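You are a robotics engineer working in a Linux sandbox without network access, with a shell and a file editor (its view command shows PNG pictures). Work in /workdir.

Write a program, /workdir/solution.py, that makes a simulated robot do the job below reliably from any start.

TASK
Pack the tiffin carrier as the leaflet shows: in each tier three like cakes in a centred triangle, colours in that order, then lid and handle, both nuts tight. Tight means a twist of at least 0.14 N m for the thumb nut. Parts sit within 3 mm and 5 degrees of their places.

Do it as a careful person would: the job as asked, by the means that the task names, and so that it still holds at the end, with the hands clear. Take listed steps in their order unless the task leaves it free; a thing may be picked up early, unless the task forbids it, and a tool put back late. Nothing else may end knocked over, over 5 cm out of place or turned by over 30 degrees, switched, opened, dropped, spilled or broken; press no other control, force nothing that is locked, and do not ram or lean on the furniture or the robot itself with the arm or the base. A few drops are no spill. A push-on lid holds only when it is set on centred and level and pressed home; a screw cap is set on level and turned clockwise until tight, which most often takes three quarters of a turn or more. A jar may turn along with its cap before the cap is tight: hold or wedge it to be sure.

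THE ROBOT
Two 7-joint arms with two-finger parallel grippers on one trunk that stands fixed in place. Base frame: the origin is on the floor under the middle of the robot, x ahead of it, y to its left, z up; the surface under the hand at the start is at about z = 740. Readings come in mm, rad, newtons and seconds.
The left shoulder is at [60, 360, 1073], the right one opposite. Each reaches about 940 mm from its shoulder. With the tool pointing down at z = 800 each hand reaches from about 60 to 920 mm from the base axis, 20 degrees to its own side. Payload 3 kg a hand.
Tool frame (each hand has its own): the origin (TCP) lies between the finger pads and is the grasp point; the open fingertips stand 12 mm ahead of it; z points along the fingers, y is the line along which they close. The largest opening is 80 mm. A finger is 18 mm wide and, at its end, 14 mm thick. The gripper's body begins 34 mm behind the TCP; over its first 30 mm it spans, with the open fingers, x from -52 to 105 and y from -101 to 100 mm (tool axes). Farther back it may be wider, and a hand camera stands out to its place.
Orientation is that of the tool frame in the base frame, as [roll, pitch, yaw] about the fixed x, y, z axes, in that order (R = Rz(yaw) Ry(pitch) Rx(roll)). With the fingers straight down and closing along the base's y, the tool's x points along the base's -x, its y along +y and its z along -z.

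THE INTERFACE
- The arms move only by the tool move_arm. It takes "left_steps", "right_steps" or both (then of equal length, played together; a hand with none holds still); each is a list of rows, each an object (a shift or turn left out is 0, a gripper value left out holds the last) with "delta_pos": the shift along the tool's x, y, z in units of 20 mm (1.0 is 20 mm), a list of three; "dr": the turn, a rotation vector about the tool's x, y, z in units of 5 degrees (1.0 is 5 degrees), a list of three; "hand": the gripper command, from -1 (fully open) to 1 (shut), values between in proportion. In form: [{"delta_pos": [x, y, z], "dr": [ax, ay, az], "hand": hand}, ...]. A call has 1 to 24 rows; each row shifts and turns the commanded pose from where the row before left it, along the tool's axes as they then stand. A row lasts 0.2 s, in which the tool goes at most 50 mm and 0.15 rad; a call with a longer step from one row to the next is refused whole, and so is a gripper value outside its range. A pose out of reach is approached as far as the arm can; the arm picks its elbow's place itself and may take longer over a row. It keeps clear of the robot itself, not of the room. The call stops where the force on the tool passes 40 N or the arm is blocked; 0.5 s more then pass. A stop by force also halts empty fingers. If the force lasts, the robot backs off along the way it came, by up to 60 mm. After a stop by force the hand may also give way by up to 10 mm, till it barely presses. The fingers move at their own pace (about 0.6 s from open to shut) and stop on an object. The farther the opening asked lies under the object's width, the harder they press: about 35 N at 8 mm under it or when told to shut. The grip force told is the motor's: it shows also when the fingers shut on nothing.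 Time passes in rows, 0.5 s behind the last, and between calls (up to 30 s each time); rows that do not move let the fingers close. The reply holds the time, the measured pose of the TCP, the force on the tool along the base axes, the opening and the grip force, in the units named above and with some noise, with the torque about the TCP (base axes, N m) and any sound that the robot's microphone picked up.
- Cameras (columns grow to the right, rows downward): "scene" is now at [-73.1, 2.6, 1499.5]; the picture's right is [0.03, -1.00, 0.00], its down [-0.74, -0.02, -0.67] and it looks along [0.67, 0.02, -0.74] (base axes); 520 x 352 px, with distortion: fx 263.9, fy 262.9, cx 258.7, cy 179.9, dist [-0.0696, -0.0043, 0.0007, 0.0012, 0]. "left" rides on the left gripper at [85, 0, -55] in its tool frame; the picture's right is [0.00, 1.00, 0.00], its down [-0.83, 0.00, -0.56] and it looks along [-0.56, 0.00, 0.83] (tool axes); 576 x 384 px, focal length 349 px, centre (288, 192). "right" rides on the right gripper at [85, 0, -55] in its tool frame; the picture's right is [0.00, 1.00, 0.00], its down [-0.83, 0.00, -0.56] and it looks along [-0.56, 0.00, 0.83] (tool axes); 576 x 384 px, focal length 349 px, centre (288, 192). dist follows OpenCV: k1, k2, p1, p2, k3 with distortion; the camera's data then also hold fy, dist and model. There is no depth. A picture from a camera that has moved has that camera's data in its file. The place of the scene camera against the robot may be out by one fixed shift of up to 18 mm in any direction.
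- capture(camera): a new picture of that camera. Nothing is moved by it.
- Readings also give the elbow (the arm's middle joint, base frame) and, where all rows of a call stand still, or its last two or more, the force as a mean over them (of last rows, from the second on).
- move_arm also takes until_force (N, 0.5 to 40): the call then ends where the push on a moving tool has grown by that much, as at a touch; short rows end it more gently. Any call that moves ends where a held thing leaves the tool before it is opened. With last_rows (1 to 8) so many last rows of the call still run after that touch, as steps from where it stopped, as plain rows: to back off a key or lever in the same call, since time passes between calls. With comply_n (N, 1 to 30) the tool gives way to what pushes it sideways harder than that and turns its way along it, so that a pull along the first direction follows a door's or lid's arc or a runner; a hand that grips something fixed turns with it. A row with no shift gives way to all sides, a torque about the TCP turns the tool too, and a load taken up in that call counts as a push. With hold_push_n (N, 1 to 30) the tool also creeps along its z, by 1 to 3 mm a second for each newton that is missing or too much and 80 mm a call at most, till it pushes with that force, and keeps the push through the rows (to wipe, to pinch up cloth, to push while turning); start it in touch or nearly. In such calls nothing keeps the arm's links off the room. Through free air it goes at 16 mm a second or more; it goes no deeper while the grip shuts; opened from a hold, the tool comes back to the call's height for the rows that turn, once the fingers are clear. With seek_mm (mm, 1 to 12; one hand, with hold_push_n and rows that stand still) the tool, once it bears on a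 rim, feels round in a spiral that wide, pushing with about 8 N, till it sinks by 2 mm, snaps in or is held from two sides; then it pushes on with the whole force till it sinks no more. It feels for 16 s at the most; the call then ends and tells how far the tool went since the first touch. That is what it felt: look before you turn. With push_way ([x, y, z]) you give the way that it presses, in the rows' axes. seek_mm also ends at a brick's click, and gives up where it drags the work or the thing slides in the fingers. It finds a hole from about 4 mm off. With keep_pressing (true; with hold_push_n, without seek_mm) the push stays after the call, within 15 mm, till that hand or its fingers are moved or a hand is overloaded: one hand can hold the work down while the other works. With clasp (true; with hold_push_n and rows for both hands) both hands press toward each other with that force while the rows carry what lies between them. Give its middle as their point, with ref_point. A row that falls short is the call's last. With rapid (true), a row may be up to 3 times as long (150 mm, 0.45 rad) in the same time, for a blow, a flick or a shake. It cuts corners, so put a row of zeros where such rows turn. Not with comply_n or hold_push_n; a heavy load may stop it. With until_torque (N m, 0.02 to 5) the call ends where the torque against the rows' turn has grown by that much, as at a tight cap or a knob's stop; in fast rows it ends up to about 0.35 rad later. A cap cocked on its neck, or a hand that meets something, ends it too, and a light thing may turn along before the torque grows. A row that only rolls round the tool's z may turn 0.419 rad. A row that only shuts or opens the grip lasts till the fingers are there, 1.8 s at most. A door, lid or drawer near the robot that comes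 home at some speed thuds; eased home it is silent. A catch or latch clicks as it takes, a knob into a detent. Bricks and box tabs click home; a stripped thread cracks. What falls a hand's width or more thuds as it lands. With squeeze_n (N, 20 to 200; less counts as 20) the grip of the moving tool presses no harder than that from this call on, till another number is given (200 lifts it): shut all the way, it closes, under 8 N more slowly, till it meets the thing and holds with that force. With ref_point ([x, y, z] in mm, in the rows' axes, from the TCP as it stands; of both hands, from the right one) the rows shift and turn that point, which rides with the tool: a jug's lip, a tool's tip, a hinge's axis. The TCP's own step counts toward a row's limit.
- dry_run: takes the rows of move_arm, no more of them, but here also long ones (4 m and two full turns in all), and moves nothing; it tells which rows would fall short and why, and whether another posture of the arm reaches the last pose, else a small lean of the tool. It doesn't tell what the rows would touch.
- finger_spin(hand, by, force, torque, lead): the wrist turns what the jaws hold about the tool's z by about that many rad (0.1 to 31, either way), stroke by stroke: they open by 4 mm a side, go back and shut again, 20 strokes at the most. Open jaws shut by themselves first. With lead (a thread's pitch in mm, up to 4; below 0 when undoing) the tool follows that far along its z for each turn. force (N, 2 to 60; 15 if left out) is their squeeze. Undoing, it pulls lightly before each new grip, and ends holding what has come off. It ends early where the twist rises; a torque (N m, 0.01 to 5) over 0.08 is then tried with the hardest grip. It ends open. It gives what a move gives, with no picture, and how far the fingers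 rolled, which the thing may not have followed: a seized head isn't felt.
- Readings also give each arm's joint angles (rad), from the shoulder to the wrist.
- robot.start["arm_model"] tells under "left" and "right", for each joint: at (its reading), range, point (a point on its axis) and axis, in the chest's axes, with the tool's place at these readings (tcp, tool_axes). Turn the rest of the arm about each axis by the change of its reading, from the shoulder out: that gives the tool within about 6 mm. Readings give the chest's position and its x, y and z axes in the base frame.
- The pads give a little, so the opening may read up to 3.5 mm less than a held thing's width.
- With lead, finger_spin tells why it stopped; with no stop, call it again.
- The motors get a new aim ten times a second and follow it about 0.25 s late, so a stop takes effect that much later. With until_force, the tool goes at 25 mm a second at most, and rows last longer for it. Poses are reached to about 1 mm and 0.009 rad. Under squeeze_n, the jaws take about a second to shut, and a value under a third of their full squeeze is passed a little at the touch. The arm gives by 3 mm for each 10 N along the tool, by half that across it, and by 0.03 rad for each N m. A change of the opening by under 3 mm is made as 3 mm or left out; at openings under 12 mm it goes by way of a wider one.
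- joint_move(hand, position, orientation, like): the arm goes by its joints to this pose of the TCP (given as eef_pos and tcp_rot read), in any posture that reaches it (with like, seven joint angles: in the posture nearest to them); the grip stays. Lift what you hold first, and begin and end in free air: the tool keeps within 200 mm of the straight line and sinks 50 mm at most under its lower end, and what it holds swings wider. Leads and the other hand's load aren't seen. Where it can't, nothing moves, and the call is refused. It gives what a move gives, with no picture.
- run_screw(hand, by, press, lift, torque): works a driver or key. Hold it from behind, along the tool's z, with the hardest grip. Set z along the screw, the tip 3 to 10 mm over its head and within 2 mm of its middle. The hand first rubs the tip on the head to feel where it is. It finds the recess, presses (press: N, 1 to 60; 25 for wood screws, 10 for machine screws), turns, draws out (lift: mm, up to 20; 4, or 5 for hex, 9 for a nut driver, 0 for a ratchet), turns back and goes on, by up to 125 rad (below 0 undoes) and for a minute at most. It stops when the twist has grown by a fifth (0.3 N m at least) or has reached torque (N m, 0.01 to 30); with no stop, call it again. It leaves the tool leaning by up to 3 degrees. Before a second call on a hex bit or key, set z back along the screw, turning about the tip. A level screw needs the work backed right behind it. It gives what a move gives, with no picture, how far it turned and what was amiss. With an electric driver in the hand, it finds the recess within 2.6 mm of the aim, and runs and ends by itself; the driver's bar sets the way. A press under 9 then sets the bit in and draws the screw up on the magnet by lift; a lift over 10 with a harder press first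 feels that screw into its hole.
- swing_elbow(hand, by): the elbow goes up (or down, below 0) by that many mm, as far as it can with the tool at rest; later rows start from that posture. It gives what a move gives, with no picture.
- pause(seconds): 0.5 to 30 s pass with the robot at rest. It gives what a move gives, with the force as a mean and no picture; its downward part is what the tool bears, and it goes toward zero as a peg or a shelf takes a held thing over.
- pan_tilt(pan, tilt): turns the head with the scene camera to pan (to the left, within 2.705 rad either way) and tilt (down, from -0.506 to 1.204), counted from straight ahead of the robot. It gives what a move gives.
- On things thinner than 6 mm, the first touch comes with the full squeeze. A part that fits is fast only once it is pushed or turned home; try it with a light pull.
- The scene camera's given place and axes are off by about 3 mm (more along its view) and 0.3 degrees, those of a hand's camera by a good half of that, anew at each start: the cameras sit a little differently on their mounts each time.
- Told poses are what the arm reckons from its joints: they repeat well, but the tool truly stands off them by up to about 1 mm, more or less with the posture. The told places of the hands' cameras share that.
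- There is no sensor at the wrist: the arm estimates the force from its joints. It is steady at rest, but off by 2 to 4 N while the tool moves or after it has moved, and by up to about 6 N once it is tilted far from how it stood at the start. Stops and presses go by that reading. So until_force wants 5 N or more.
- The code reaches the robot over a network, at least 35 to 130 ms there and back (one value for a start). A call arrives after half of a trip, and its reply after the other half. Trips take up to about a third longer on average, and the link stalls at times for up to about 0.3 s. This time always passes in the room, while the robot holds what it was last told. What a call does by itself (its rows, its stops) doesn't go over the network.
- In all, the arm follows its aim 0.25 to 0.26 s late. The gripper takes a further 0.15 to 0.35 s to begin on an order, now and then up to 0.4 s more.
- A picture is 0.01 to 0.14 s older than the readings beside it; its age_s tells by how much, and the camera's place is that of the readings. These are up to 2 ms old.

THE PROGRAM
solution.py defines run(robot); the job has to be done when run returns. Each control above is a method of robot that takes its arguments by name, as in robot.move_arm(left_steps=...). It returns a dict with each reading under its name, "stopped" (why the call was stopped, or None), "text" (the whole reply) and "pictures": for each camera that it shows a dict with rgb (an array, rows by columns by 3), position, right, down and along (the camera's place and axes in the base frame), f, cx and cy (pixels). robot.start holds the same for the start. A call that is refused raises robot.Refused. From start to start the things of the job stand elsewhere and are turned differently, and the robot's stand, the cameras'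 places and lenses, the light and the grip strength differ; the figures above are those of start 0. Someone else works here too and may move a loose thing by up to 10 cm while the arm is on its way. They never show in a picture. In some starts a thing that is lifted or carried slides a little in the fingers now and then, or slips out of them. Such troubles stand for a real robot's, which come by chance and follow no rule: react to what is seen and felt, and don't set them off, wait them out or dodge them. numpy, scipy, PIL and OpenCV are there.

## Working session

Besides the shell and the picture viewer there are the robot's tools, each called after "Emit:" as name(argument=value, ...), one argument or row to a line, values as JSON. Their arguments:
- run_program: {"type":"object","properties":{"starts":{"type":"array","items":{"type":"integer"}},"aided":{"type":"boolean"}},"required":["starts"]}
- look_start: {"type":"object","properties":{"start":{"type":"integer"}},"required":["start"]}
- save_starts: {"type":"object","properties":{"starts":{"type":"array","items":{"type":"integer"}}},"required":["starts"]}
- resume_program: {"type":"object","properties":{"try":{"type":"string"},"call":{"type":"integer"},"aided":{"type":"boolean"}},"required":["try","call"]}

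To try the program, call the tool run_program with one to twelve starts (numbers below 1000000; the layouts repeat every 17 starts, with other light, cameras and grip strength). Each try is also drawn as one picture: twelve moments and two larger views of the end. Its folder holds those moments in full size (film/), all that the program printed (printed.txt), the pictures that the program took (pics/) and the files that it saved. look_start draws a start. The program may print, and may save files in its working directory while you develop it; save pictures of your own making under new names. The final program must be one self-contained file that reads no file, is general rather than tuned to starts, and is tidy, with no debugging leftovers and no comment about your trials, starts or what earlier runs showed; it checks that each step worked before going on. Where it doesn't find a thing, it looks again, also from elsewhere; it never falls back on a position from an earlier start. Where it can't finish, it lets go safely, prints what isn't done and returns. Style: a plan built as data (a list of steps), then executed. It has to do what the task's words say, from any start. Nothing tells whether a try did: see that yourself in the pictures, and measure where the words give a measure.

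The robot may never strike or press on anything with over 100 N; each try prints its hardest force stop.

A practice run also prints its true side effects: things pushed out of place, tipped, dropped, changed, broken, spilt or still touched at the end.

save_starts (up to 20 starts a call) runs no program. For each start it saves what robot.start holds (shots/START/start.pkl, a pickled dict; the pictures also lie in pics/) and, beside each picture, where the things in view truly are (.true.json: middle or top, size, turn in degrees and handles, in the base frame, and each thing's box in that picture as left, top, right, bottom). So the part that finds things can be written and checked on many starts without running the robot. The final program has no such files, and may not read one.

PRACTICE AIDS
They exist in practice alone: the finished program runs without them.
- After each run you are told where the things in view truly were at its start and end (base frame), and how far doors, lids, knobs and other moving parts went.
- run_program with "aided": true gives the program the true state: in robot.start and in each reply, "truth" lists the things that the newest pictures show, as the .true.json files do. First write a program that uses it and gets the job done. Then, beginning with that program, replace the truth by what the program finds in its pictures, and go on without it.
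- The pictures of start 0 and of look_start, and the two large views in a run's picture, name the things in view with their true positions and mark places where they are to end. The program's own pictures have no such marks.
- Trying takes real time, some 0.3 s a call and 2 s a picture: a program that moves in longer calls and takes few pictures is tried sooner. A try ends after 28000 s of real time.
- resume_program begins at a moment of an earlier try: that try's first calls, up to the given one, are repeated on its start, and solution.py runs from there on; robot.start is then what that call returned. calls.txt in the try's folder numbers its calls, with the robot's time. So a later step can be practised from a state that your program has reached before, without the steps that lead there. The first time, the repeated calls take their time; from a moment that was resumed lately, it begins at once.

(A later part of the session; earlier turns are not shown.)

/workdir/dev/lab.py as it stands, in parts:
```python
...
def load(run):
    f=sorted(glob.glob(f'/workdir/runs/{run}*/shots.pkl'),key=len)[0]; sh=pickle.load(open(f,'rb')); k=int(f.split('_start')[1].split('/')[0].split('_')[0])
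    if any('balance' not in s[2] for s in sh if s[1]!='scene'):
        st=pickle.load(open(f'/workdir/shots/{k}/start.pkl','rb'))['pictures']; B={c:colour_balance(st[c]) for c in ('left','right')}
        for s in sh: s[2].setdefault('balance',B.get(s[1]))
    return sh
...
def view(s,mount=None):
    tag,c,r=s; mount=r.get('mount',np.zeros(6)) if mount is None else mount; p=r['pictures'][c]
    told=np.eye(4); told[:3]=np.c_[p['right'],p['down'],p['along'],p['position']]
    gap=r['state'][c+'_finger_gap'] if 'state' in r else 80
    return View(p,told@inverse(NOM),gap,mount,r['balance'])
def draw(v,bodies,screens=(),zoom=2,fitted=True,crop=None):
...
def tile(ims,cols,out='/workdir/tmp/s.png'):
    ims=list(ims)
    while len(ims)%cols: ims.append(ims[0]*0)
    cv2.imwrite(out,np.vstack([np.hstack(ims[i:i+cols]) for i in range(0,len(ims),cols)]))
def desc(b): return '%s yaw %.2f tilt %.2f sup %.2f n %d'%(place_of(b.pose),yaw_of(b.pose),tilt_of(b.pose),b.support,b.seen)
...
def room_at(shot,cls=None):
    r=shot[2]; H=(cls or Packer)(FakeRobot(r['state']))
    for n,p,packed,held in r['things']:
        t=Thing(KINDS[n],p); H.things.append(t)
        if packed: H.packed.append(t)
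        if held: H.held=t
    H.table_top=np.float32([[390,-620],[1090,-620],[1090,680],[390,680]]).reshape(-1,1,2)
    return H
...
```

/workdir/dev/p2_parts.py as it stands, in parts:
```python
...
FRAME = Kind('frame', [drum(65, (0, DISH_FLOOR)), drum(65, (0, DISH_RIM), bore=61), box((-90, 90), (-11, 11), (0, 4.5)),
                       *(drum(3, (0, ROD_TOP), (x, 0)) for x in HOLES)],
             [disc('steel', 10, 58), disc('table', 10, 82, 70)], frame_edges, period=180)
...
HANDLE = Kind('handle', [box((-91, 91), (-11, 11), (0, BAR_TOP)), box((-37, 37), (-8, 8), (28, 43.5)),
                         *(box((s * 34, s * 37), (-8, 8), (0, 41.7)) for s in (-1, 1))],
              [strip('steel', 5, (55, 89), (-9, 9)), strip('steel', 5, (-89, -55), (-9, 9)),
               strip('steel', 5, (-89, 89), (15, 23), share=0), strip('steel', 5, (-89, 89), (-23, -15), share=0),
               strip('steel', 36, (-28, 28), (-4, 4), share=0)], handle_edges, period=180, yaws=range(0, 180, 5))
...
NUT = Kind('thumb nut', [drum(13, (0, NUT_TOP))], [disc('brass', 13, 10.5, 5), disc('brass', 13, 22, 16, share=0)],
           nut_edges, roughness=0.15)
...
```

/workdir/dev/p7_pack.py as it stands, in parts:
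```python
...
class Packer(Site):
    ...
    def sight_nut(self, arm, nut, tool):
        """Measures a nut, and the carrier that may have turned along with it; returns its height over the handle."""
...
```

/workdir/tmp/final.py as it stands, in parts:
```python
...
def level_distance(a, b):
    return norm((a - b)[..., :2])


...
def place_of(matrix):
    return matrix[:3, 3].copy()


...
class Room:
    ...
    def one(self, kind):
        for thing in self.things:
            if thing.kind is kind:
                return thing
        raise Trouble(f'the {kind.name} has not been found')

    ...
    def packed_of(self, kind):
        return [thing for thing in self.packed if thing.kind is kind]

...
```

```bash
cd /workdir && cat > tmp/t128.py <<'E'
exec(open('/workdir/dev/lab.py').read())
import re
def nutfit(sh,i,ims=None):
    R=room_at(sh[i-1]); V=[view(s) for s in sh[i-1:i+1]]; nut=min(R.packed_of(NUT),key=lambda n:level_distance(n.place,place_of(V[0].tool))); h=R.one(HANDLE)
    class A: look=lambda s,it=iter(V):next(it)
    R.travel=lambda *a:None; log=[]; globals()['LOG']=lambda *a:log.append(a)
    try: r='%.1f'%R.sight_nut(A(),nut,V[1].tool)
    except Trouble as e: r=str(e)
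    t=log[0][3]
    if ims is not None: ims+=[draw(v,[nut,t],zoom=1.5) for v in V]
    return r,nut,t,R
if __name__=='__main__':
    sh=load('080_start227'); ims=[]
    for i in (171,187): r,n,t,R=nutfit(sh,i,ims); print(r,desc(n),desc(t),desc(R.one(FRAME)))
    tile(ims,2)
E
python3 tmp/t128.py
```

```text
3.1 [715.81 -18.8  910.99] yaw -57.78 tilt 0.26 sup 0.97 n 148 [675.66  50.28 902.87] yaw -58.36 tilt 0.86 sup 0.81 n 269 [674.13  48.42 739.98] yaw -57.89 tilt 0.22 sup 0.00 n 0
3.2 [715.65 -19.03 910.92] yaw -57.72 tilt 0.34 sup 0.98 n 149 [672.24  50.93 902.71] yaw -58.58 tilt 0.27 sup 0.72 n 235 [672.02  50.68 739.95] yaw -59.46 tilt 0.21 sup 0.00 n 0
```

View /workdir/tmp/s.png

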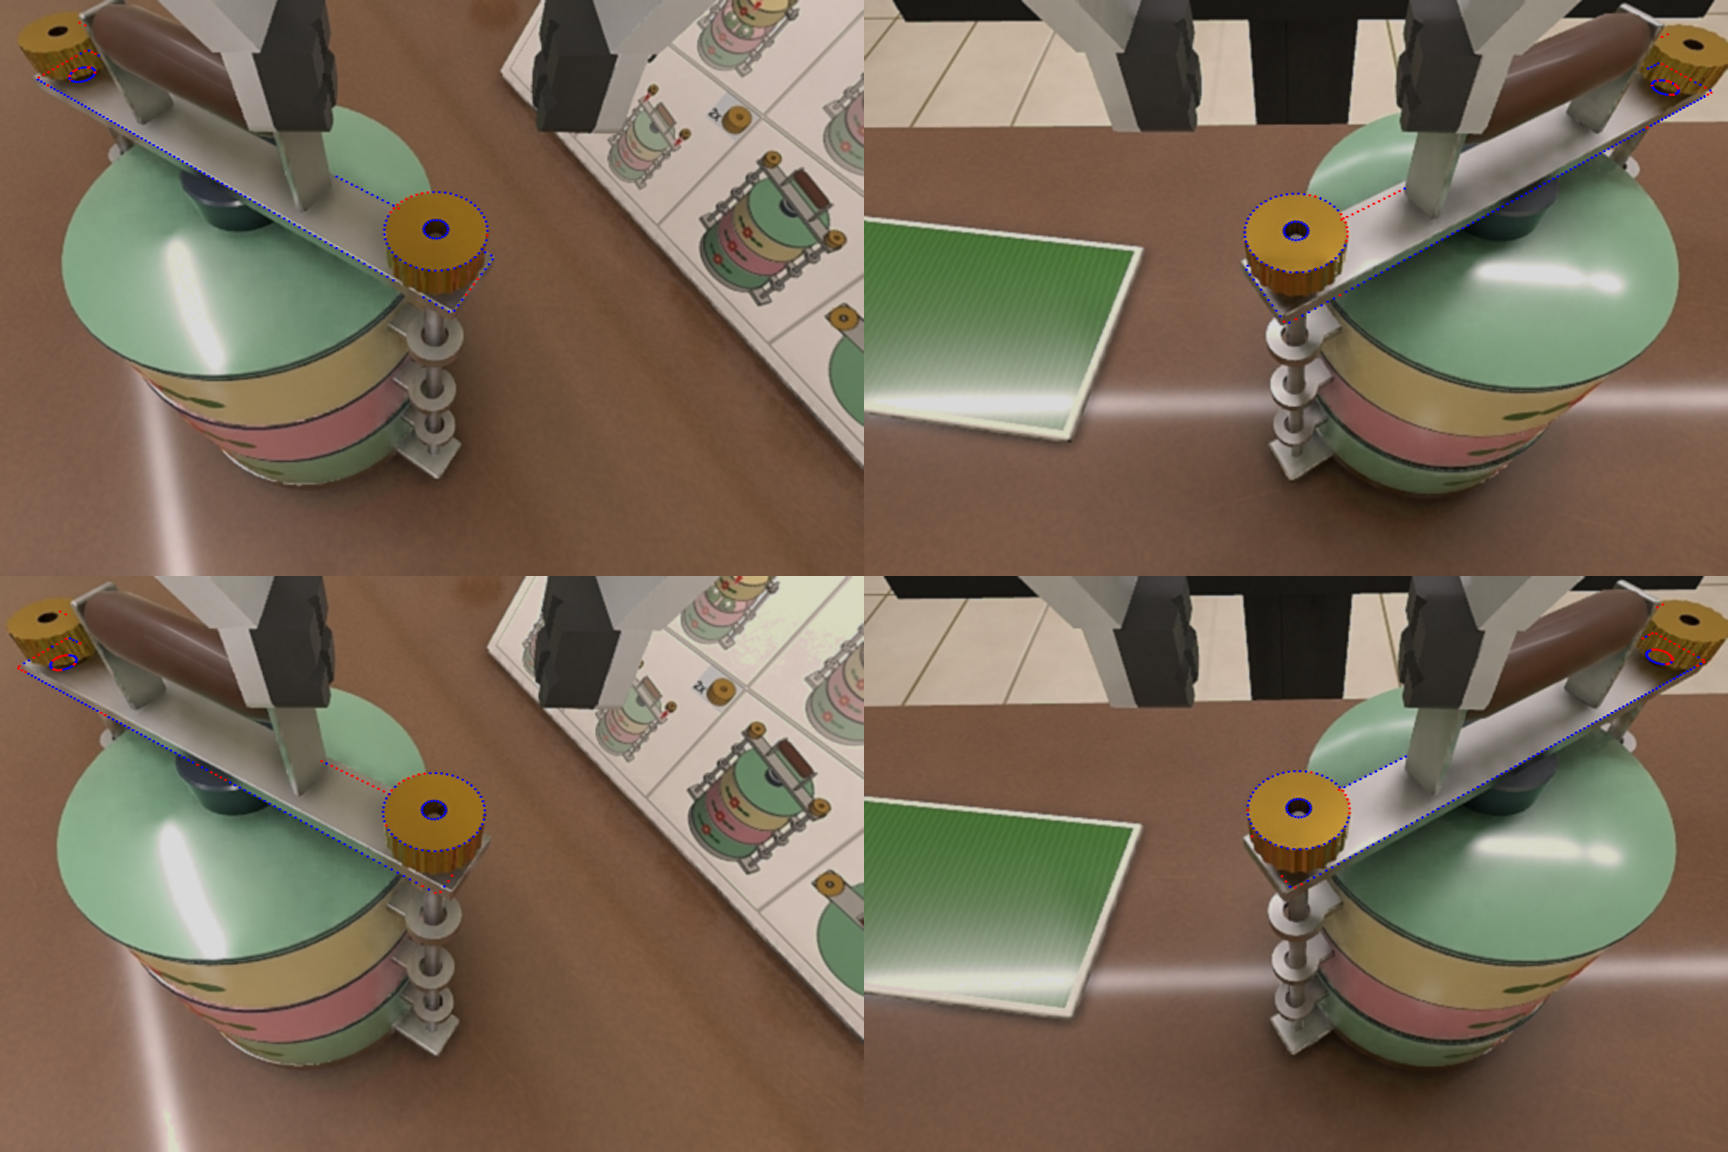

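```bash
cd /workdir && python3 - <<'E'
import glob,re,numpy as np
np.set_printoptions(suppress=True,precision=2,linewidth=170)
A=[];B=[]
for f in sorted(glob.glob('/workdir/runs/0[6-8]*/notes.txt')):
    L=re.split(r'\n(?=\[|TROUBLE)',open(f).read())
    for p,l in zip(L,L[1:]):
        if ' nut gap' in l.split('\n')[0]:
            z=[float(x.split()[2]) for x in re.findall(r'(?:thumb nut|handle) \[([^\]]*)\]',l)]
            if ' stroke ' in p: A.append(z)
            elif ' seated ' in p: B.append(z)
for X in (A,B):
    X=np.array(X); print(len(X)); 
    for v in (X[:,0]-909,X[:,1]-904,X[:,0]-X[:,1]-5): print('  ',np.percentile(v,[0,2,25,50,75,95,98,100]))
E
n=$(grep -n "TROUBLE" runs/080_start204/notes.txt | sed -n 2p | cut -d: -f1); sed -n "$((n-5)),$((n+1))p" runs/080_start204/notes.txt | cut -c1-200
```

```text
136
   [0.   0.23 0.86 1.1  1.3  1.79 1.92 1.99]
   [-1.39 -1.27 -0.49 -0.22  0.03  0.45  0.59  1.11]
   [0.72 0.86 1.19 1.29 1.4  1.58 3.14 3.22]
133
   [5.99 6.2  6.85 7.07 7.29 7.52 7.7  7.9 ]
   [-1.53 -1.15 -0.46 -0.22 -0.02  0.34  0.6   0.76]
   [6.7  6.79 7.18 7.3  7.42 7.58 7.68 7.77]
        handle [643.98 105.17 903.37] yaw -92.6  tilt 0.3 sup 0.93/474
[159] 1544s l under gap 44.0 grip 0.0 Fz 0.3 thumb nut [760.72 360.44 740.  ] yaw -0.0 in hand [ 0.16  0.3  65.4 ] tilt 0.0 sup 1.00/152
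        thumb nut [760.61 360.43 739.85] yaw 0.0 in hand [ 0.22  0.22 65.55] tilt 0.0 sup 1.00/76
[159] 1550s l taken gap 24.6 grip 44.1 Fz 0.0 thumb nut [760.71 360.41 740.  ] yaw 0.0 in hand [ 0.36  0.18 15.9 ] tilt 0.0 sup 1.00/152
        1.91
TROUBLE 1553.7 the left arm stopped short: stopped in row 6 (left hand): the held thing left the tool; the commanded pose is now the measured one
[171] 1604s l carrier gap 79.8 grip 0.1 Fz 0.1 frame [645.96 105.46 740.11] yaw -93.0  tilt 0.1 sup 0.79/81
```

```bash
cd /workdir && ls dev tmp | head -250 && wc -l dev/p*.py && cat dev/p0_head.py dev/p1_geom.py dev/p2_parts.py
```

```text
dev:
base0.py
base1.py
build.sh
e1.py
e10.py
e11.py
e12.py
e2.py
e3.py
e4.py
e5.py
e5_body.py
e6.py
e6_body.py
e7.py
e8.py
e9.py
final.py
full.py
lab.py
mkresume.py
p0_head.py
p1_geom.py
p2_parts.py
p3_fit.py
p4_arm.py
p5_room.py
p6_hands.py
p7_pack.py
p8_plan.py
rec.py
resume.py
short.py
show.py
sim.py
state3.py
survey.py
x_touch.py

tmp:
a.png
a.txt
a0.png
a1.png
a10.png
a11.png
a12.png
a13.png
a2.png
a3.png
a4.png
a5.png
a6.png
a7.png
a8.png
a9.png
aa.txt
ab.txt
b.txt
ba.txt
basea.txt
baseb.txt
bb.txt
cakes.npy
cams.pkl
e.py
e1.py
e2.py
e3.py
e4.py
e5.py
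e6.py
e7.py
ed.py
fail0.pkl
fail1.pkl
fail10.pkl
fail11.pkl
fail12.pkl
fail13.pkl
fail14.pkl
fail15.pkl
fail2.pkl
fail3.pkl
fail4.pkl
fail5.pkl
fail6.pkl
fail8.pkl
fail9.pkl
final.py
imsa.pkl
imsb.pkl
joints.pkl
l.txt
l2.txt
layout0.pkl
layout1.pkl
layout10.pkl
layout11.pkl
layout12.pkl
layout13.pkl
layout14.pkl
layout15.pkl
layout16.pkl
layout2.pkl
layout3.pkl
layout4.pkl
layout5.pkl
layout6.pkl
layout7.pkl
layout8.pkl
layout9.pkl
leaf.png
leaf2.png
p1.png
p1.py
p2.png
p3_old.py
picks.pkl
prof
r5.png
r7.png
restore.py
s.png
s1.png
s2.png
s40a.txt
s40b.txt
sc0.png
sc1.png
sc2.png
show3.sh
sim2.sh
sim3.sh
sim_all.txt
simall.out
simall.sh
strips.py
t1.py
t10.py
t100.py
t101.py
t102.py
t103.py
t104.py
t105.py
t106.py
t107.py
t11.py
t110.py
t111.py
t112.py
t113.py
t114.py
t115.py
t116.py
t117.py
t118.py
t119.py
t12.py
t120.py
t121.py
t122.py
t123.py
t124.py
t125.py
t126.py
t127.py
t128.py
t13.py
t2.py
t20.py
t21.py
t22.py
t23.py
t24.py
t25.py
t26.py
t27.py
t28.py
t29.py
t3.py
t30.py
t31.py
t32.py
t33.py
t34.py
t35.py
t36.py
t4.py
t5.py
t50.py
t51.py
t52.py
t53.py
t54.py
t55.py
t56.py
t57.py
t58.py
t6.py
t60.py
t61.py
t62.py
t63.py
t64.py
t65.py
t66.py
t67.py
t68.py
t69.py
t7.py
t70.py
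t71.py
t72.py
t73.py
t74.py
t8.py
t80.py
t81.py
t82.py
t83.py
t9.py
t90.py
t91.py
t92.py
t93.py
t94.py
t95.py
t96.py
t97.py
top.txt
v.py
   15 dev/p0_head.py
  158 dev/p1_geom.py
  260 dev/p2_parts.py
  274 dev/p3_fit.py
  210 dev/p4_arm.py
  226 dev/p5_room.py
  492 dev/p6_hands.py
  318 dev/p7_pack.py
   49 dev/p8_plan.py
 2002 total
"""Packs the tiffin carrier in the order of its leaflet.

Lengths are in mm and angles in degrees. A pose is a 4 x 4 matrix in the base frame. A part's own
origin is the middle of its underside, with x along the line through its two holes or rods.
"""
import functools
import itertools
import math
from collections import Counter, namedtuple

import cv2
import numpy as np
from scipy.spatial import ConvexHull, cKDTree
from scipy.spatial.transform import Rotation


# ---------------------------------------------------------------- geometry

UP = np.array([0.0, 0.0, 1.0])


def vec(*values):
    return np.array(values, float)


def norm(v):
    return np.sqrt(np.einsum('...i,...i', v, v))


def level_distance(a, b):
    return norm((a - b)[..., :2])


def unit(v):
    return v / np.maximum(norm(v), 1e-9)[..., None]


def wrap(angle, period=360.0):
    return (angle + period / 2) % period - period / 2


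def bearing(v):
    return math.degrees(math.atan2(v[1], v[0]))


def toward(angle):
    return vec(math.cos(math.radians(angle)), math.sin(math.radians(angle)), 0)


def pose(place=(0, 0, 0), yaw=0.0, pitch=0.0, roll=0.0):
    matrix = np.eye(4)
    matrix[:3, :3] = Rotation.from_euler('xyz', [roll, pitch, yaw], degrees=True).as_matrix()
    matrix[:3, 3] = place
    return matrix


def tool_pose(place, heading=0.0, lean=0.0):
    """Fingers down, the hand's camera facing `heading`, the fingertips leant that way by `lean`."""
    return pose(place, heading, -lean) @ np.diag([-1.0, 1.0, -1.0, 1.0])


def heading_of(tool):
    return bearing(tool[:3, 1]) - 90


def place_of(matrix):
    return matrix[:3, 3].copy()


def yaw_of(matrix):
    return bearing(matrix[:3, 0])


def tilt_of(matrix):
    return math.degrees(math.acos(min(1.0, abs(matrix[2, 2]))))


def levelled(matrix):
    return pose(place_of(matrix), yaw_of(matrix))


def shifted(matrix, by):
    return pose(by) @ matrix


def raised(matrix, by):
    return shifted(matrix, by * UP)


def nudged(matrix, twist):
    """The pose shifted by twist[:3] and turned about its own origin by twist[3:] (rad, base axes)."""
    result = matrix.copy()
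    result[:3, :3] = Rotation.from_rotvec(twist[3:]).as_matrix() @ matrix[:3, :3]
    result[:3, 3] += twist[:3]
    return result


def twist_between(start, end):
    turn = Rotation.from_matrix(end[:3, :3] @ start[:3, :3].T).as_rotvec()
    return np.r_[end[:3, 3] - start[:3, 3], turn]


def inverse(matrix):
    return np.linalg.inv(matrix)


def carried(matrix, points):
    return np.asarray(points, float) @ matrix[:3, :3].T + matrix[:3, 3]


def circle(radius, height, count, centre=(0, 0)):
    angle = (np.arange(count) + 0.5) * 2 * np.pi / count
    return np.c_[centre[0] + radius * np.cos(angle), centre[1] + radius * np.sin(angle), np.full(count, height)]


# A solid is a box, or an upright cylinder with an optional bore; a shape is a list of solids.
Solid = namedtuple('Solid', 'centre half bore')


def box(x, y, z):
    spans = np.sort(np.array([x, y, z], float))
    return Solid(spans.mean(1), (spans[:, 1] - spans[:, 0]) / 2, None)


def drum(radius, z, centre=(0, 0), bore=0.0):
    return Solid(vec(*centre, (z[0] + z[1]) / 2), vec(radius, radius, abs(z[1] - z[0]) / 2), bore)


def distance_to(shape, points):
    """Signed distance from points to a shape."""
    least, (x, y, z) = np.full(points.shape[:-1], np.inf), np.moveaxis(points, -1, 0)
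    for centre, half, bore in shape:
        if bore is None:
            over = [np.abs(x - centre[0]) - half[0], np.abs(y - centre[1]) - half[1]]
        else:
            radial = np.hypot(x - centre[0], y - centre[1])
            over = [np.maximum(radial - half[0], bore - radial) if bore else radial - half[0]]
        over = np.array([*over, np.abs(z - centre[2]) - half[2]])
        least = np.minimum(least, np.sqrt((np.maximum(over, 0) ** 2).sum(0)) + np.minimum(over.max(0), 0))
    return least


def hidden_by(shape, points, eye, shrink):
    """Which points' lines of sight pass through the shape, taken `shrink` smaller all round."""
    ways, hidden = eye - points + 1e-9, np.zeros(len(points), bool)
    for centre, half, bore in shape:
        start, half = points - centre, np.maximum(half - shrink, 0)
        crossings = (np.array([-half, half])[:, None] - start) / ways
        enter = np.maximum(crossings.min(0).max(1), 2 / norm(ways))
        leave = np.minimum(crossings.max(0).min(1), 1)
        through = enter < leave
        if bore is not None:
            nearest = np.clip(-(start * ways)[:, :2].sum(1) / norm(ways[:, :2]) ** 2, enter, leave)
            radial = norm(start[:, :2] + np.array([nearest, enter, leave])[..., None] * ways[:, :2])
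            through &= (radial[0] < half[0]) & (radial.max(0) > bore + shrink)
        hidden |= through
    return hidden


def skin_of(shape, spacing=4.0):
    """Points spread over a shape's surface."""
    clouds = []
    for centre, half, bore in shape:
        axes = [np.linspace(-h, h, int(2 * h / spacing) + 2) for h in half]
        grid = np.stack(np.meshgrid(*axes), -1).reshape(-1, 3)
        if bore is None:
            clouds.append(centre + grid[np.isclose(np.abs(grid), half).any(1)])
            continue
        radial = np.hypot(grid[:, 0], grid[:, 1])
        clouds.append(centre + grid[np.isclose(grid[:, 2], half[2]) & (radial < half[0]) & (radial > bore)])
        clouds += [centre + circle(r, z, int(6.3 * r / spacing) + 4) for r in (half[0], bore) if r for z in axes[2]]
    return np.vstack(clouds)



# ---------------------------------------------------------------- the parts

TABLE = 740.0
HOLES = (-79.0, 79.0)
ROD_TOP, DISH_FLOOR, DISH_RIM = 180.0, 8.0, 12.0
TIER_RIM, TIER_FLOOR, EAR_UNDER, EAR_TOP = 47.0, 8.0, 34.0, 39.0
TIER_PITCH, HANDLE_SEAT, NUT_START, THREAD_PITCH = 42.0, 164.0, 176.0, 1.0
KNOB_TOP, BAR_TOP, NUT_TOP, TRAY_TOP = 30.0, 5.0, 14.0, 6.0
ON_ITS_SIDE = pose(11.3 * UP, roll=-94)

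# An edge is a run of points with tangents, the part lying to the left as the camera sees it. Its
# tint weighs red, green and blue so that the left side is the higher; ANY takes every contrast.
Edge = namedtuple('Edge', 'points tangents tint')
ANY, LIGHT = vec(0, 0, 0), vec(0.58, 0.58, 0.58)


def ring(radius, height, eye, centre=(0, 0), tint=ANY, hole=False, side=0, spacing=3.0):
    """A level circle; side 1 keeps the arc that faces the eye, side -1 the far arc."""
    points = circle(radius, height, max(20, int(6.3 * radius / spacing)), centre)
    outward = unit((points - vec(*centre, height)))
    keep = side * (unit(eye - points) * outward).sum(1) >= 0.05 * abs(side)
    return Edge(points[keep], np.cross(UP, outward[keep]) * (-1 if hole else 1), tint)


def line(start, end, tint=ANY, spacing=2.0):
    start, end = vec(*start), vec(*end)
    count = max(2, int(norm(end - start) / spacing))
    share = (np.arange(count)[:, None] + 0.5) / count
    return Edge(start + share * (end - start), np.tile(unit(end - start), (count, 1)), tint)


def flanks(radius, z, eye, centre=(0, 0), tint=ANY, spacing=2.0):
    """The two outlines of an upright cylinder."""
    middle = vec(*centre, 0)
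    away = (eye - middle)[:2]
    spread = math.degrees(math.acos(min(1.0, radius / norm(away))))
    right, left = (middle + radius * toward(bearing(away) + sign * spread) for sign in (1, -1))
    return [line(right + z[0] * UP, right + z[1] * UP, tint, spacing),
            line(left + z[1] * UP, left + z[0] * UP, tint, spacing)]


def outline(profile, eye, tint):
    """The silhouette of a convex turned shape, given as (radius, height) pairs."""
    points = np.vstack([circle(radius, height, 60) for radius, height in profile])
    ahead = unit(points.mean(0) - eye)
    right = unit(np.cross(ahead, UP + vec(1e-3, 0, 0)))
    rays = points - eye
    flat = np.c_[rays @ right, rays @ np.cross(right, ahead)] / (rays @ ahead)[:, None]
    corners = points[ConvexHull(flat).vertices]
    steps = np.roll(corners, -1, 0) - corners
    counts = np.ceil(norm(steps) / 2.5).astype(int)
    share = np.concatenate([(np.arange(n) + 0.5) / n for n in counts])[:, None]
    return Edge(np.repeat(corners, counts, 0) + share * np.repeat(steps, counts, 0),
                np.repeat(unit(steps), counts, 0), tint)


def frame_edges(eye):
    edges = [ring(64.9, DISH_RIM, eye), ring(61.4, DISH_RIM - 0.4, eye, hole=True, side=-1)]
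    for x in HOLES:
        corners = [np.sign(x) * vec(along, across, 0) + 4.5 * UP
                   for along, across in ((67, -11), (90, -11), (90, 11), (67, 11))]
        edges += [line(a, b) for a, b in zip(corners, corners[1:])]
        edges += flanks(3.1, (8, ROD_TOP - 24), eye, (x, 0), spacing=4)
        edges += flanks(3.0, (ROD_TOP - 22, ROD_TOP - 2), eye, (x, 0), spacing=0.8)
        edges.append(ring(2.0, ROD_TOP, eye, (x, 0), side=-1))
    return edges


def tier_edges(eye):
    close = norm(eye - TIER_RIM * UP) < 130
    step = 1.2 if close else 3.0
    edges = [ring(64.0, TIER_RIM, eye, side=-1), ring(64.0, TIER_RIM - 0.3, eye, tint=LIGHT, side=1, spacing=step),
             ring(61.0, TIER_RIM, eye, tint=LIGHT, hole=True), *flanks(64.0, (6, TIER_RIM - 4), eye, spacing=step)]
    if close:
        edges.append(ring(64.4, TIER_RIM - 2, eye, tint=-LIGHT, side=1, spacing=step))
    for x in HOLES:
        ear = ring(9.5, EAR_TOP, eye, (x, 0), spacing=1.2)
        free = np.abs(ear.points[:, 0]) > abs(x) - 6
        edges += [Edge(ear.points[free], ear.tangents[free], ANY),
                  ring(4.45, EAR_TOP, eye, (x, 0), hole=True, spacing=0.9)]
    return edges


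def lid_edges(eye):
    return [ring(65.3, 7.2, eye, tint=vec(-0.3, 0.9, 0.3)), ring(17.9, 28.5, eye, tint=-LIGHT, side=-1, spacing=2),
            ring(16.7, 15.0, eye, tint=-LIGHT, side=1, spacing=2), *flanks(17.6, (18, 27), eye, tint=-LIGHT)]


def bar_edges(eye):
    corners = [(x, y, BAR_TOP) for x, y in ((-91, -11), (91, -11), (91, 11), (-91, 11), (-91, -11))]
    edges = [line(a, b) for a, b in zip(corners, corners[1:])]
    for s in (-1, 1):
        edges += [line((36.8 * s, -8 * s, 41.5), (36.8 * s, 8 * s, 41.5), LIGHT, spacing=1),
                  line((34.3 * s, 8 * s, 41.5), (34.3 * s, -8 * s, 41.5), LIGHT, spacing=1)]
    return edges


def handle_edges(eye):
    return bar_edges(eye) + [ring(4.5, BAR_TOP, eye, (x, 0), hole=True, spacing=0.8) for x in HOLES]


def fallen_handle_edges(eye):
    edges = []
    for x, y, z in (((-91, 91), -11, (0, BAR_TOP)), ((-37, -34), -8, (8, 41.7)), ((34, 37), -8, (8, 41.7))):
        corners = carried(ON_ITS_SIDE, [(x[i], y, z[k]) for i, k in ((0, 0), (1, 0), (1, 1), (0, 1), (0, 0))])
        edges += [line(a, b, LIGHT) for a, b in zip(corners, corners[1:])]
    return edges


def nut_edges(eye):
    return [ring(12.8, NUT_TOP, eye, tint=ANY if norm(eye) < 130 else vec(0.4, 0.8, -0.45), spacing=1.5),
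            ring(3.0, NUT_TOP, eye, tint=vec(0.7, 0.7, 0), hole=True, spacing=0.8)]


def ang_ku_edges(eye):
    return [outline([(17.7, 0.6), (18.4, 7.4), (17.1, 14.2), (9.6, 20.5)], eye, vec(0.7, -0.7, -0.1))]


def pandan_edges(eye):
    return [outline([(15.5, 0.1), (18.6, 16.9), (16.4, 20.0)], eye, vec(-0.55, 0.8, -0.25)),
            outline([(9.6, 17.9), (8.3, 21.5)], eye, vec(0.6, 0.3, 0.75))]


def apam_edges(eye):
    return [outline([(17.8, 14.5), (18.8, 17.3), (15.0, 23.8)], eye, vec(0.4, 0.4, -0.8))]


# Bounds on log(red / green), log(blue / green) and green in a balanced picture.
COLOURS = {
    'table': ((0.22, -0.42, 30), (0.42, -0.16, 160)),
    'steel': ((-0.03, -0.21, 95), (0.14, 0.08, 999)),
    'slate': ((-0.22, -0.06, 20), (0.04, 0.25, 125)),
    'mint': ((-0.50, -0.45, 45), (-0.07, -0.06, 999)),
    'pink': ((0.22, -0.10, 40), (0.70, 0.18, 999)),
    'cream': ((0.02, -0.56, 70), (0.20, -0.21, 999)),
    'brass': ((0.22, -3.00, 55), (0.48, -0.68, 150)),
    'red': ((0.70, -1.00, 5), (3.00, 0.35, 999)),
    'leaf': ((-1.20, -2.00, 20), (-0.18, -0.45, 999)),
    'yellow': ((-0.02, -3.00, 105), (0.28, -0.70, 999)),
}

# A patch is a level solid of which some share, all or none, shows a colour from above.
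Patch = namedtuple('Patch', 'colour solid share')


def disc(colour, height, radius, bore=0.0, share=1.0):
    return Patch(colour, drum(radius, (height - 1, height + 1), bore=bore), share)


def strip(colour, height, x, y, share=1.0):
    return Patch(colour, box(x, y, (height - 1, height + 1)), share)


class Kind:
    """What a sort of thing looks like. Turned by `period` it looks the same; 0 stands for round."""

    def __init__(self, name, shape, patches, edges=None, period=0, yaws=(0,), roughness=0.0):
        self.name, self.shape, self.patches, self.edges = name, shape, patches, edges
        self.period, self.yaws, self.roughness = period, yaws, roughness
        self.skin = skin_of(shape, 4.0 if edges else 8.0)
        self.radius, self.height = norm(self.skin[:, :2]).max(), self.skin[:, 2].max()


def tier_kind(name, colour):
    shape = [drum(64, (0, TIER_FLOOR)), drum(64, (0, TIER_RIM), bore=61),
             *(drum(9.5, (EAR_UNDER, EAR_TOP), (x, 0), bore=4.45) for x in HOLES)]
    patches = [disc(colour, TIER_RIM, 61, 45), disc(colour, TIER_RIM, 78, 68, share=0), disc('slate', 28, 14, share=0)]
    return Kind(name, shape, patches, tier_edges, period=180)


def cake_kind(name, height, edges, patches, roughness):
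    return Kind(name, [drum(18.5, (0, height - 5)), drum(9, (0, height))], patches, edges, roughness=roughness)


FRAME = Kind('frame', [drum(65, (0, DISH_FLOOR)), drum(65, (0, DISH_RIM), bore=61), box((-90, 90), (-11, 11), (0, 4.5)),
                       *(drum(3, (0, ROD_TOP), (x, 0)) for x in HOLES)],
             [disc('steel', 10, 58), disc('table', 10, 82, 70)], frame_edges, period=180)
GREEN_TIER, PINK_TIER = tier_kind('green tier', 'mint'), tier_kind('pink tier', 'pink')
CREAM_TIER = tier_kind('cream tier', 'cream')
LID = Kind('lid', [drum(65, (0, 7)), drum(48, (0, 11)), drum(28, (0, 14)), drum(17, (0, KNOB_TOP))],
           [disc('mint', 10, 60, 36), disc('slate', 28, 14)], lid_edges)
HANDLE = Kind('handle', [box((-91, 91), (-11, 11), (0, BAR_TOP)), box((-37, 37), (-8, 8), (28, 43.5)),
                         *(box((s * 34, s * 37), (-8, 8), (0, 41.7)) for s in (-1, 1))],
              [strip('steel', 5, (55, 89), (-9, 9)), strip('steel', 5, (-89, -55), (-9, 9)),
               strip('steel', 5, (-89, 89), (15, 23), share=0), strip('steel', 5, (-89, 89), (-23, -15), share=0),
               strip('steel', 36, (-28, 28), (-4, 4), share=0)], handle_edges, period=180, yaws=range(0, 180, 5))
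FITTED_HANDLE = Kind('handle', HANDLE.shape,
                     [disc('mint', -22, 64, 45, share=0.9), disc('mint', -23, 74, 67, share=0),
                      strip('mint', 36, (-28, 28), (-5, 5), share=0),
                      *(strip('steel', 5, (s * 42, s * 64), (-9, 9), 0.8) for s in (-1, 1))],
                     bar_edges, period=180, yaws=range(0, 180, 5))
FALLEN_HANDLE = Kind('handle', [box((-91, 91), (0, 6), (0, 22)), box((-37, 37), (6, 44), (0, 17))],
                     [strip('steel', 22, (-89, 89), (-3, 9), 0.4), strip('steel', 22, (-89, 89), (-19, -11), 0),
                      *(strip('steel', 18, (s * 31, s * 40), (12, 41), 0.25) for s in (-1, 1)),
                      strip('table', 18, (-89, 89), (14, 60), 0.6), strip('table', 22, (-89, 89), (-30, -11), 0.6)],
                     fallen_handle_edges, period=360, yaws=range(0, 360, 5))
NUT = Kind('thumb nut', [drum(13, (0, NUT_TOP))], [disc('brass', 13, 10.5, 5), disc('brass', 13, 22, 16, share=0)],
           nut_edges, roughness=0.15)
ANG_KU = cake_kind('red cake', 22, ang_ku_edges, [disc('red', 16, 14), disc('red', 16, 27, 22, share=0)], 0.4)
PANDAN = cake_kind('green cake', 23, pandan_edges, [disc('steel', 25, 5), disc('leaf', 23, 17, 12.5)], 0.4)
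APAM = cake_kind('yellow cake', 26, apam_edges, [disc('yellow', 24, 15), disc('yellow', 24, 27, 22, share=0)], 0.7)
TRAY = Kind('tray', [box((-66, 66), (-166, 166), (0, TRAY_TOP))],
            [strip('leaf', 6, (-58, 58), (-158, 158)), strip('table', 6, (-66, 66), (-166, 166), share=0)],
            yaws=range(-20, 21, 2))
LEAFLET = Kind('leaflet', [box((0.577 * z - 4, 0.577 * z + 16), (-215, 215), (z, z + 18)) for z in range(0, 270, 18)],
               [strip('steel', 14, (2, 14), (-205, 205)), strip('steel', 90, (40, 64), (-205, 205)),
                strip('table', 0, (-24, -6), (-205, 205))], yaws=range(-20, 21, 2))
CARRIER = Kind('carrier', [drum(65, (0, 145)), box((-91, 91), (-11, 11), (0, 4.5)), box((-37, 37), (-8, 8), (145, 208)),
                           *(drum(11, (0, ROD_TOP), (x, 0)) for x in HOLES)], [])
CAKES, TIERS = (ANG_KU, PANDAN, APAM), (GREEN_TIER, PINK_TIER, CREAM_TIER)
FALLEN = {HANDLE: FALLEN_HANDLE}
STOCK = {TRAY: 1, LEAFLET: 1, FRAME: 1, LID: 1, HANDLE: 1, **dict.fromkeys(TIERS, 1), NUT: 2, **dict.fromkeys(CAKES, 3)}


class Thing:
    """One thing in the room; `support` is the share of its edges that the last fit found."""

    def __init__(self, kind, where):
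        self.kind, self.pose = kind, where.copy()
        self.support, self.seen = 0.0, 0

    @property
    def place(self):
        return place_of(self.pose)

    @property
    def skin(self):
        return carried(self.pose, self.kind.skin)

    @property
    def confirmed(self):
        return self.seen >= 20 and self.support > (0.3 if self.kind in CAKES else 0.6)

    def distance(self, points):
        return distance_to(self.kind.shape, carried(inverse(self.pose), points))


HAND_CORNERS = [(x, side * y, z) for x, y, z in ((109, 14, -45), (-52, 18, -41), (19, 101, -34), (-19, 101, -34))
                for side in (-1, 1)]


@functools.cache
def hand_shape(gap):
    """The gripper and wrist in the tool frame, with the fingers `gap` apart."""
    shape = [box((-18.5, 18.5), (-101, 101), (-100, -34)), box((-22, 22), (0, 101), (-100, -55)),
             box((-26, 26), (-55, 55), (-100, -34)), drum(34, (-110, -65)), drum(45, (-260, -100)),
             box((-32, 32), (0, 92), (-160, -88)), box((-39, 39), (0, 55), (-160, -95)),
             drum(26, (-145, -103), (-45, 45)), box((-8, 8), (-108, -40), (-122, -80)),
             box((-52, -25), (-18, 18), (-82, -41)), box((71, 109), (-14, 14), (-83, -45)),
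             box((25, 80), (-6, 6), (-96, -66))]
    return shape + finger_shape(gap)


def finger_shape(gap):
    sections = ((9, 0, 15, (-7, 12)), (9.5, 6, 19, (-14, -7)), (10, 10, 22.2, (-19, -14)),
                (10, 11, 24.2, (-24, -19)), (10.5, 12, 26, (-34, -24)))
    return [box((-half, half), (s * (gap / 2 + inner), s * (gap / 2 + outer)), z)
            for half, inner, outer, z in sections for s in (-1, 1)]
```

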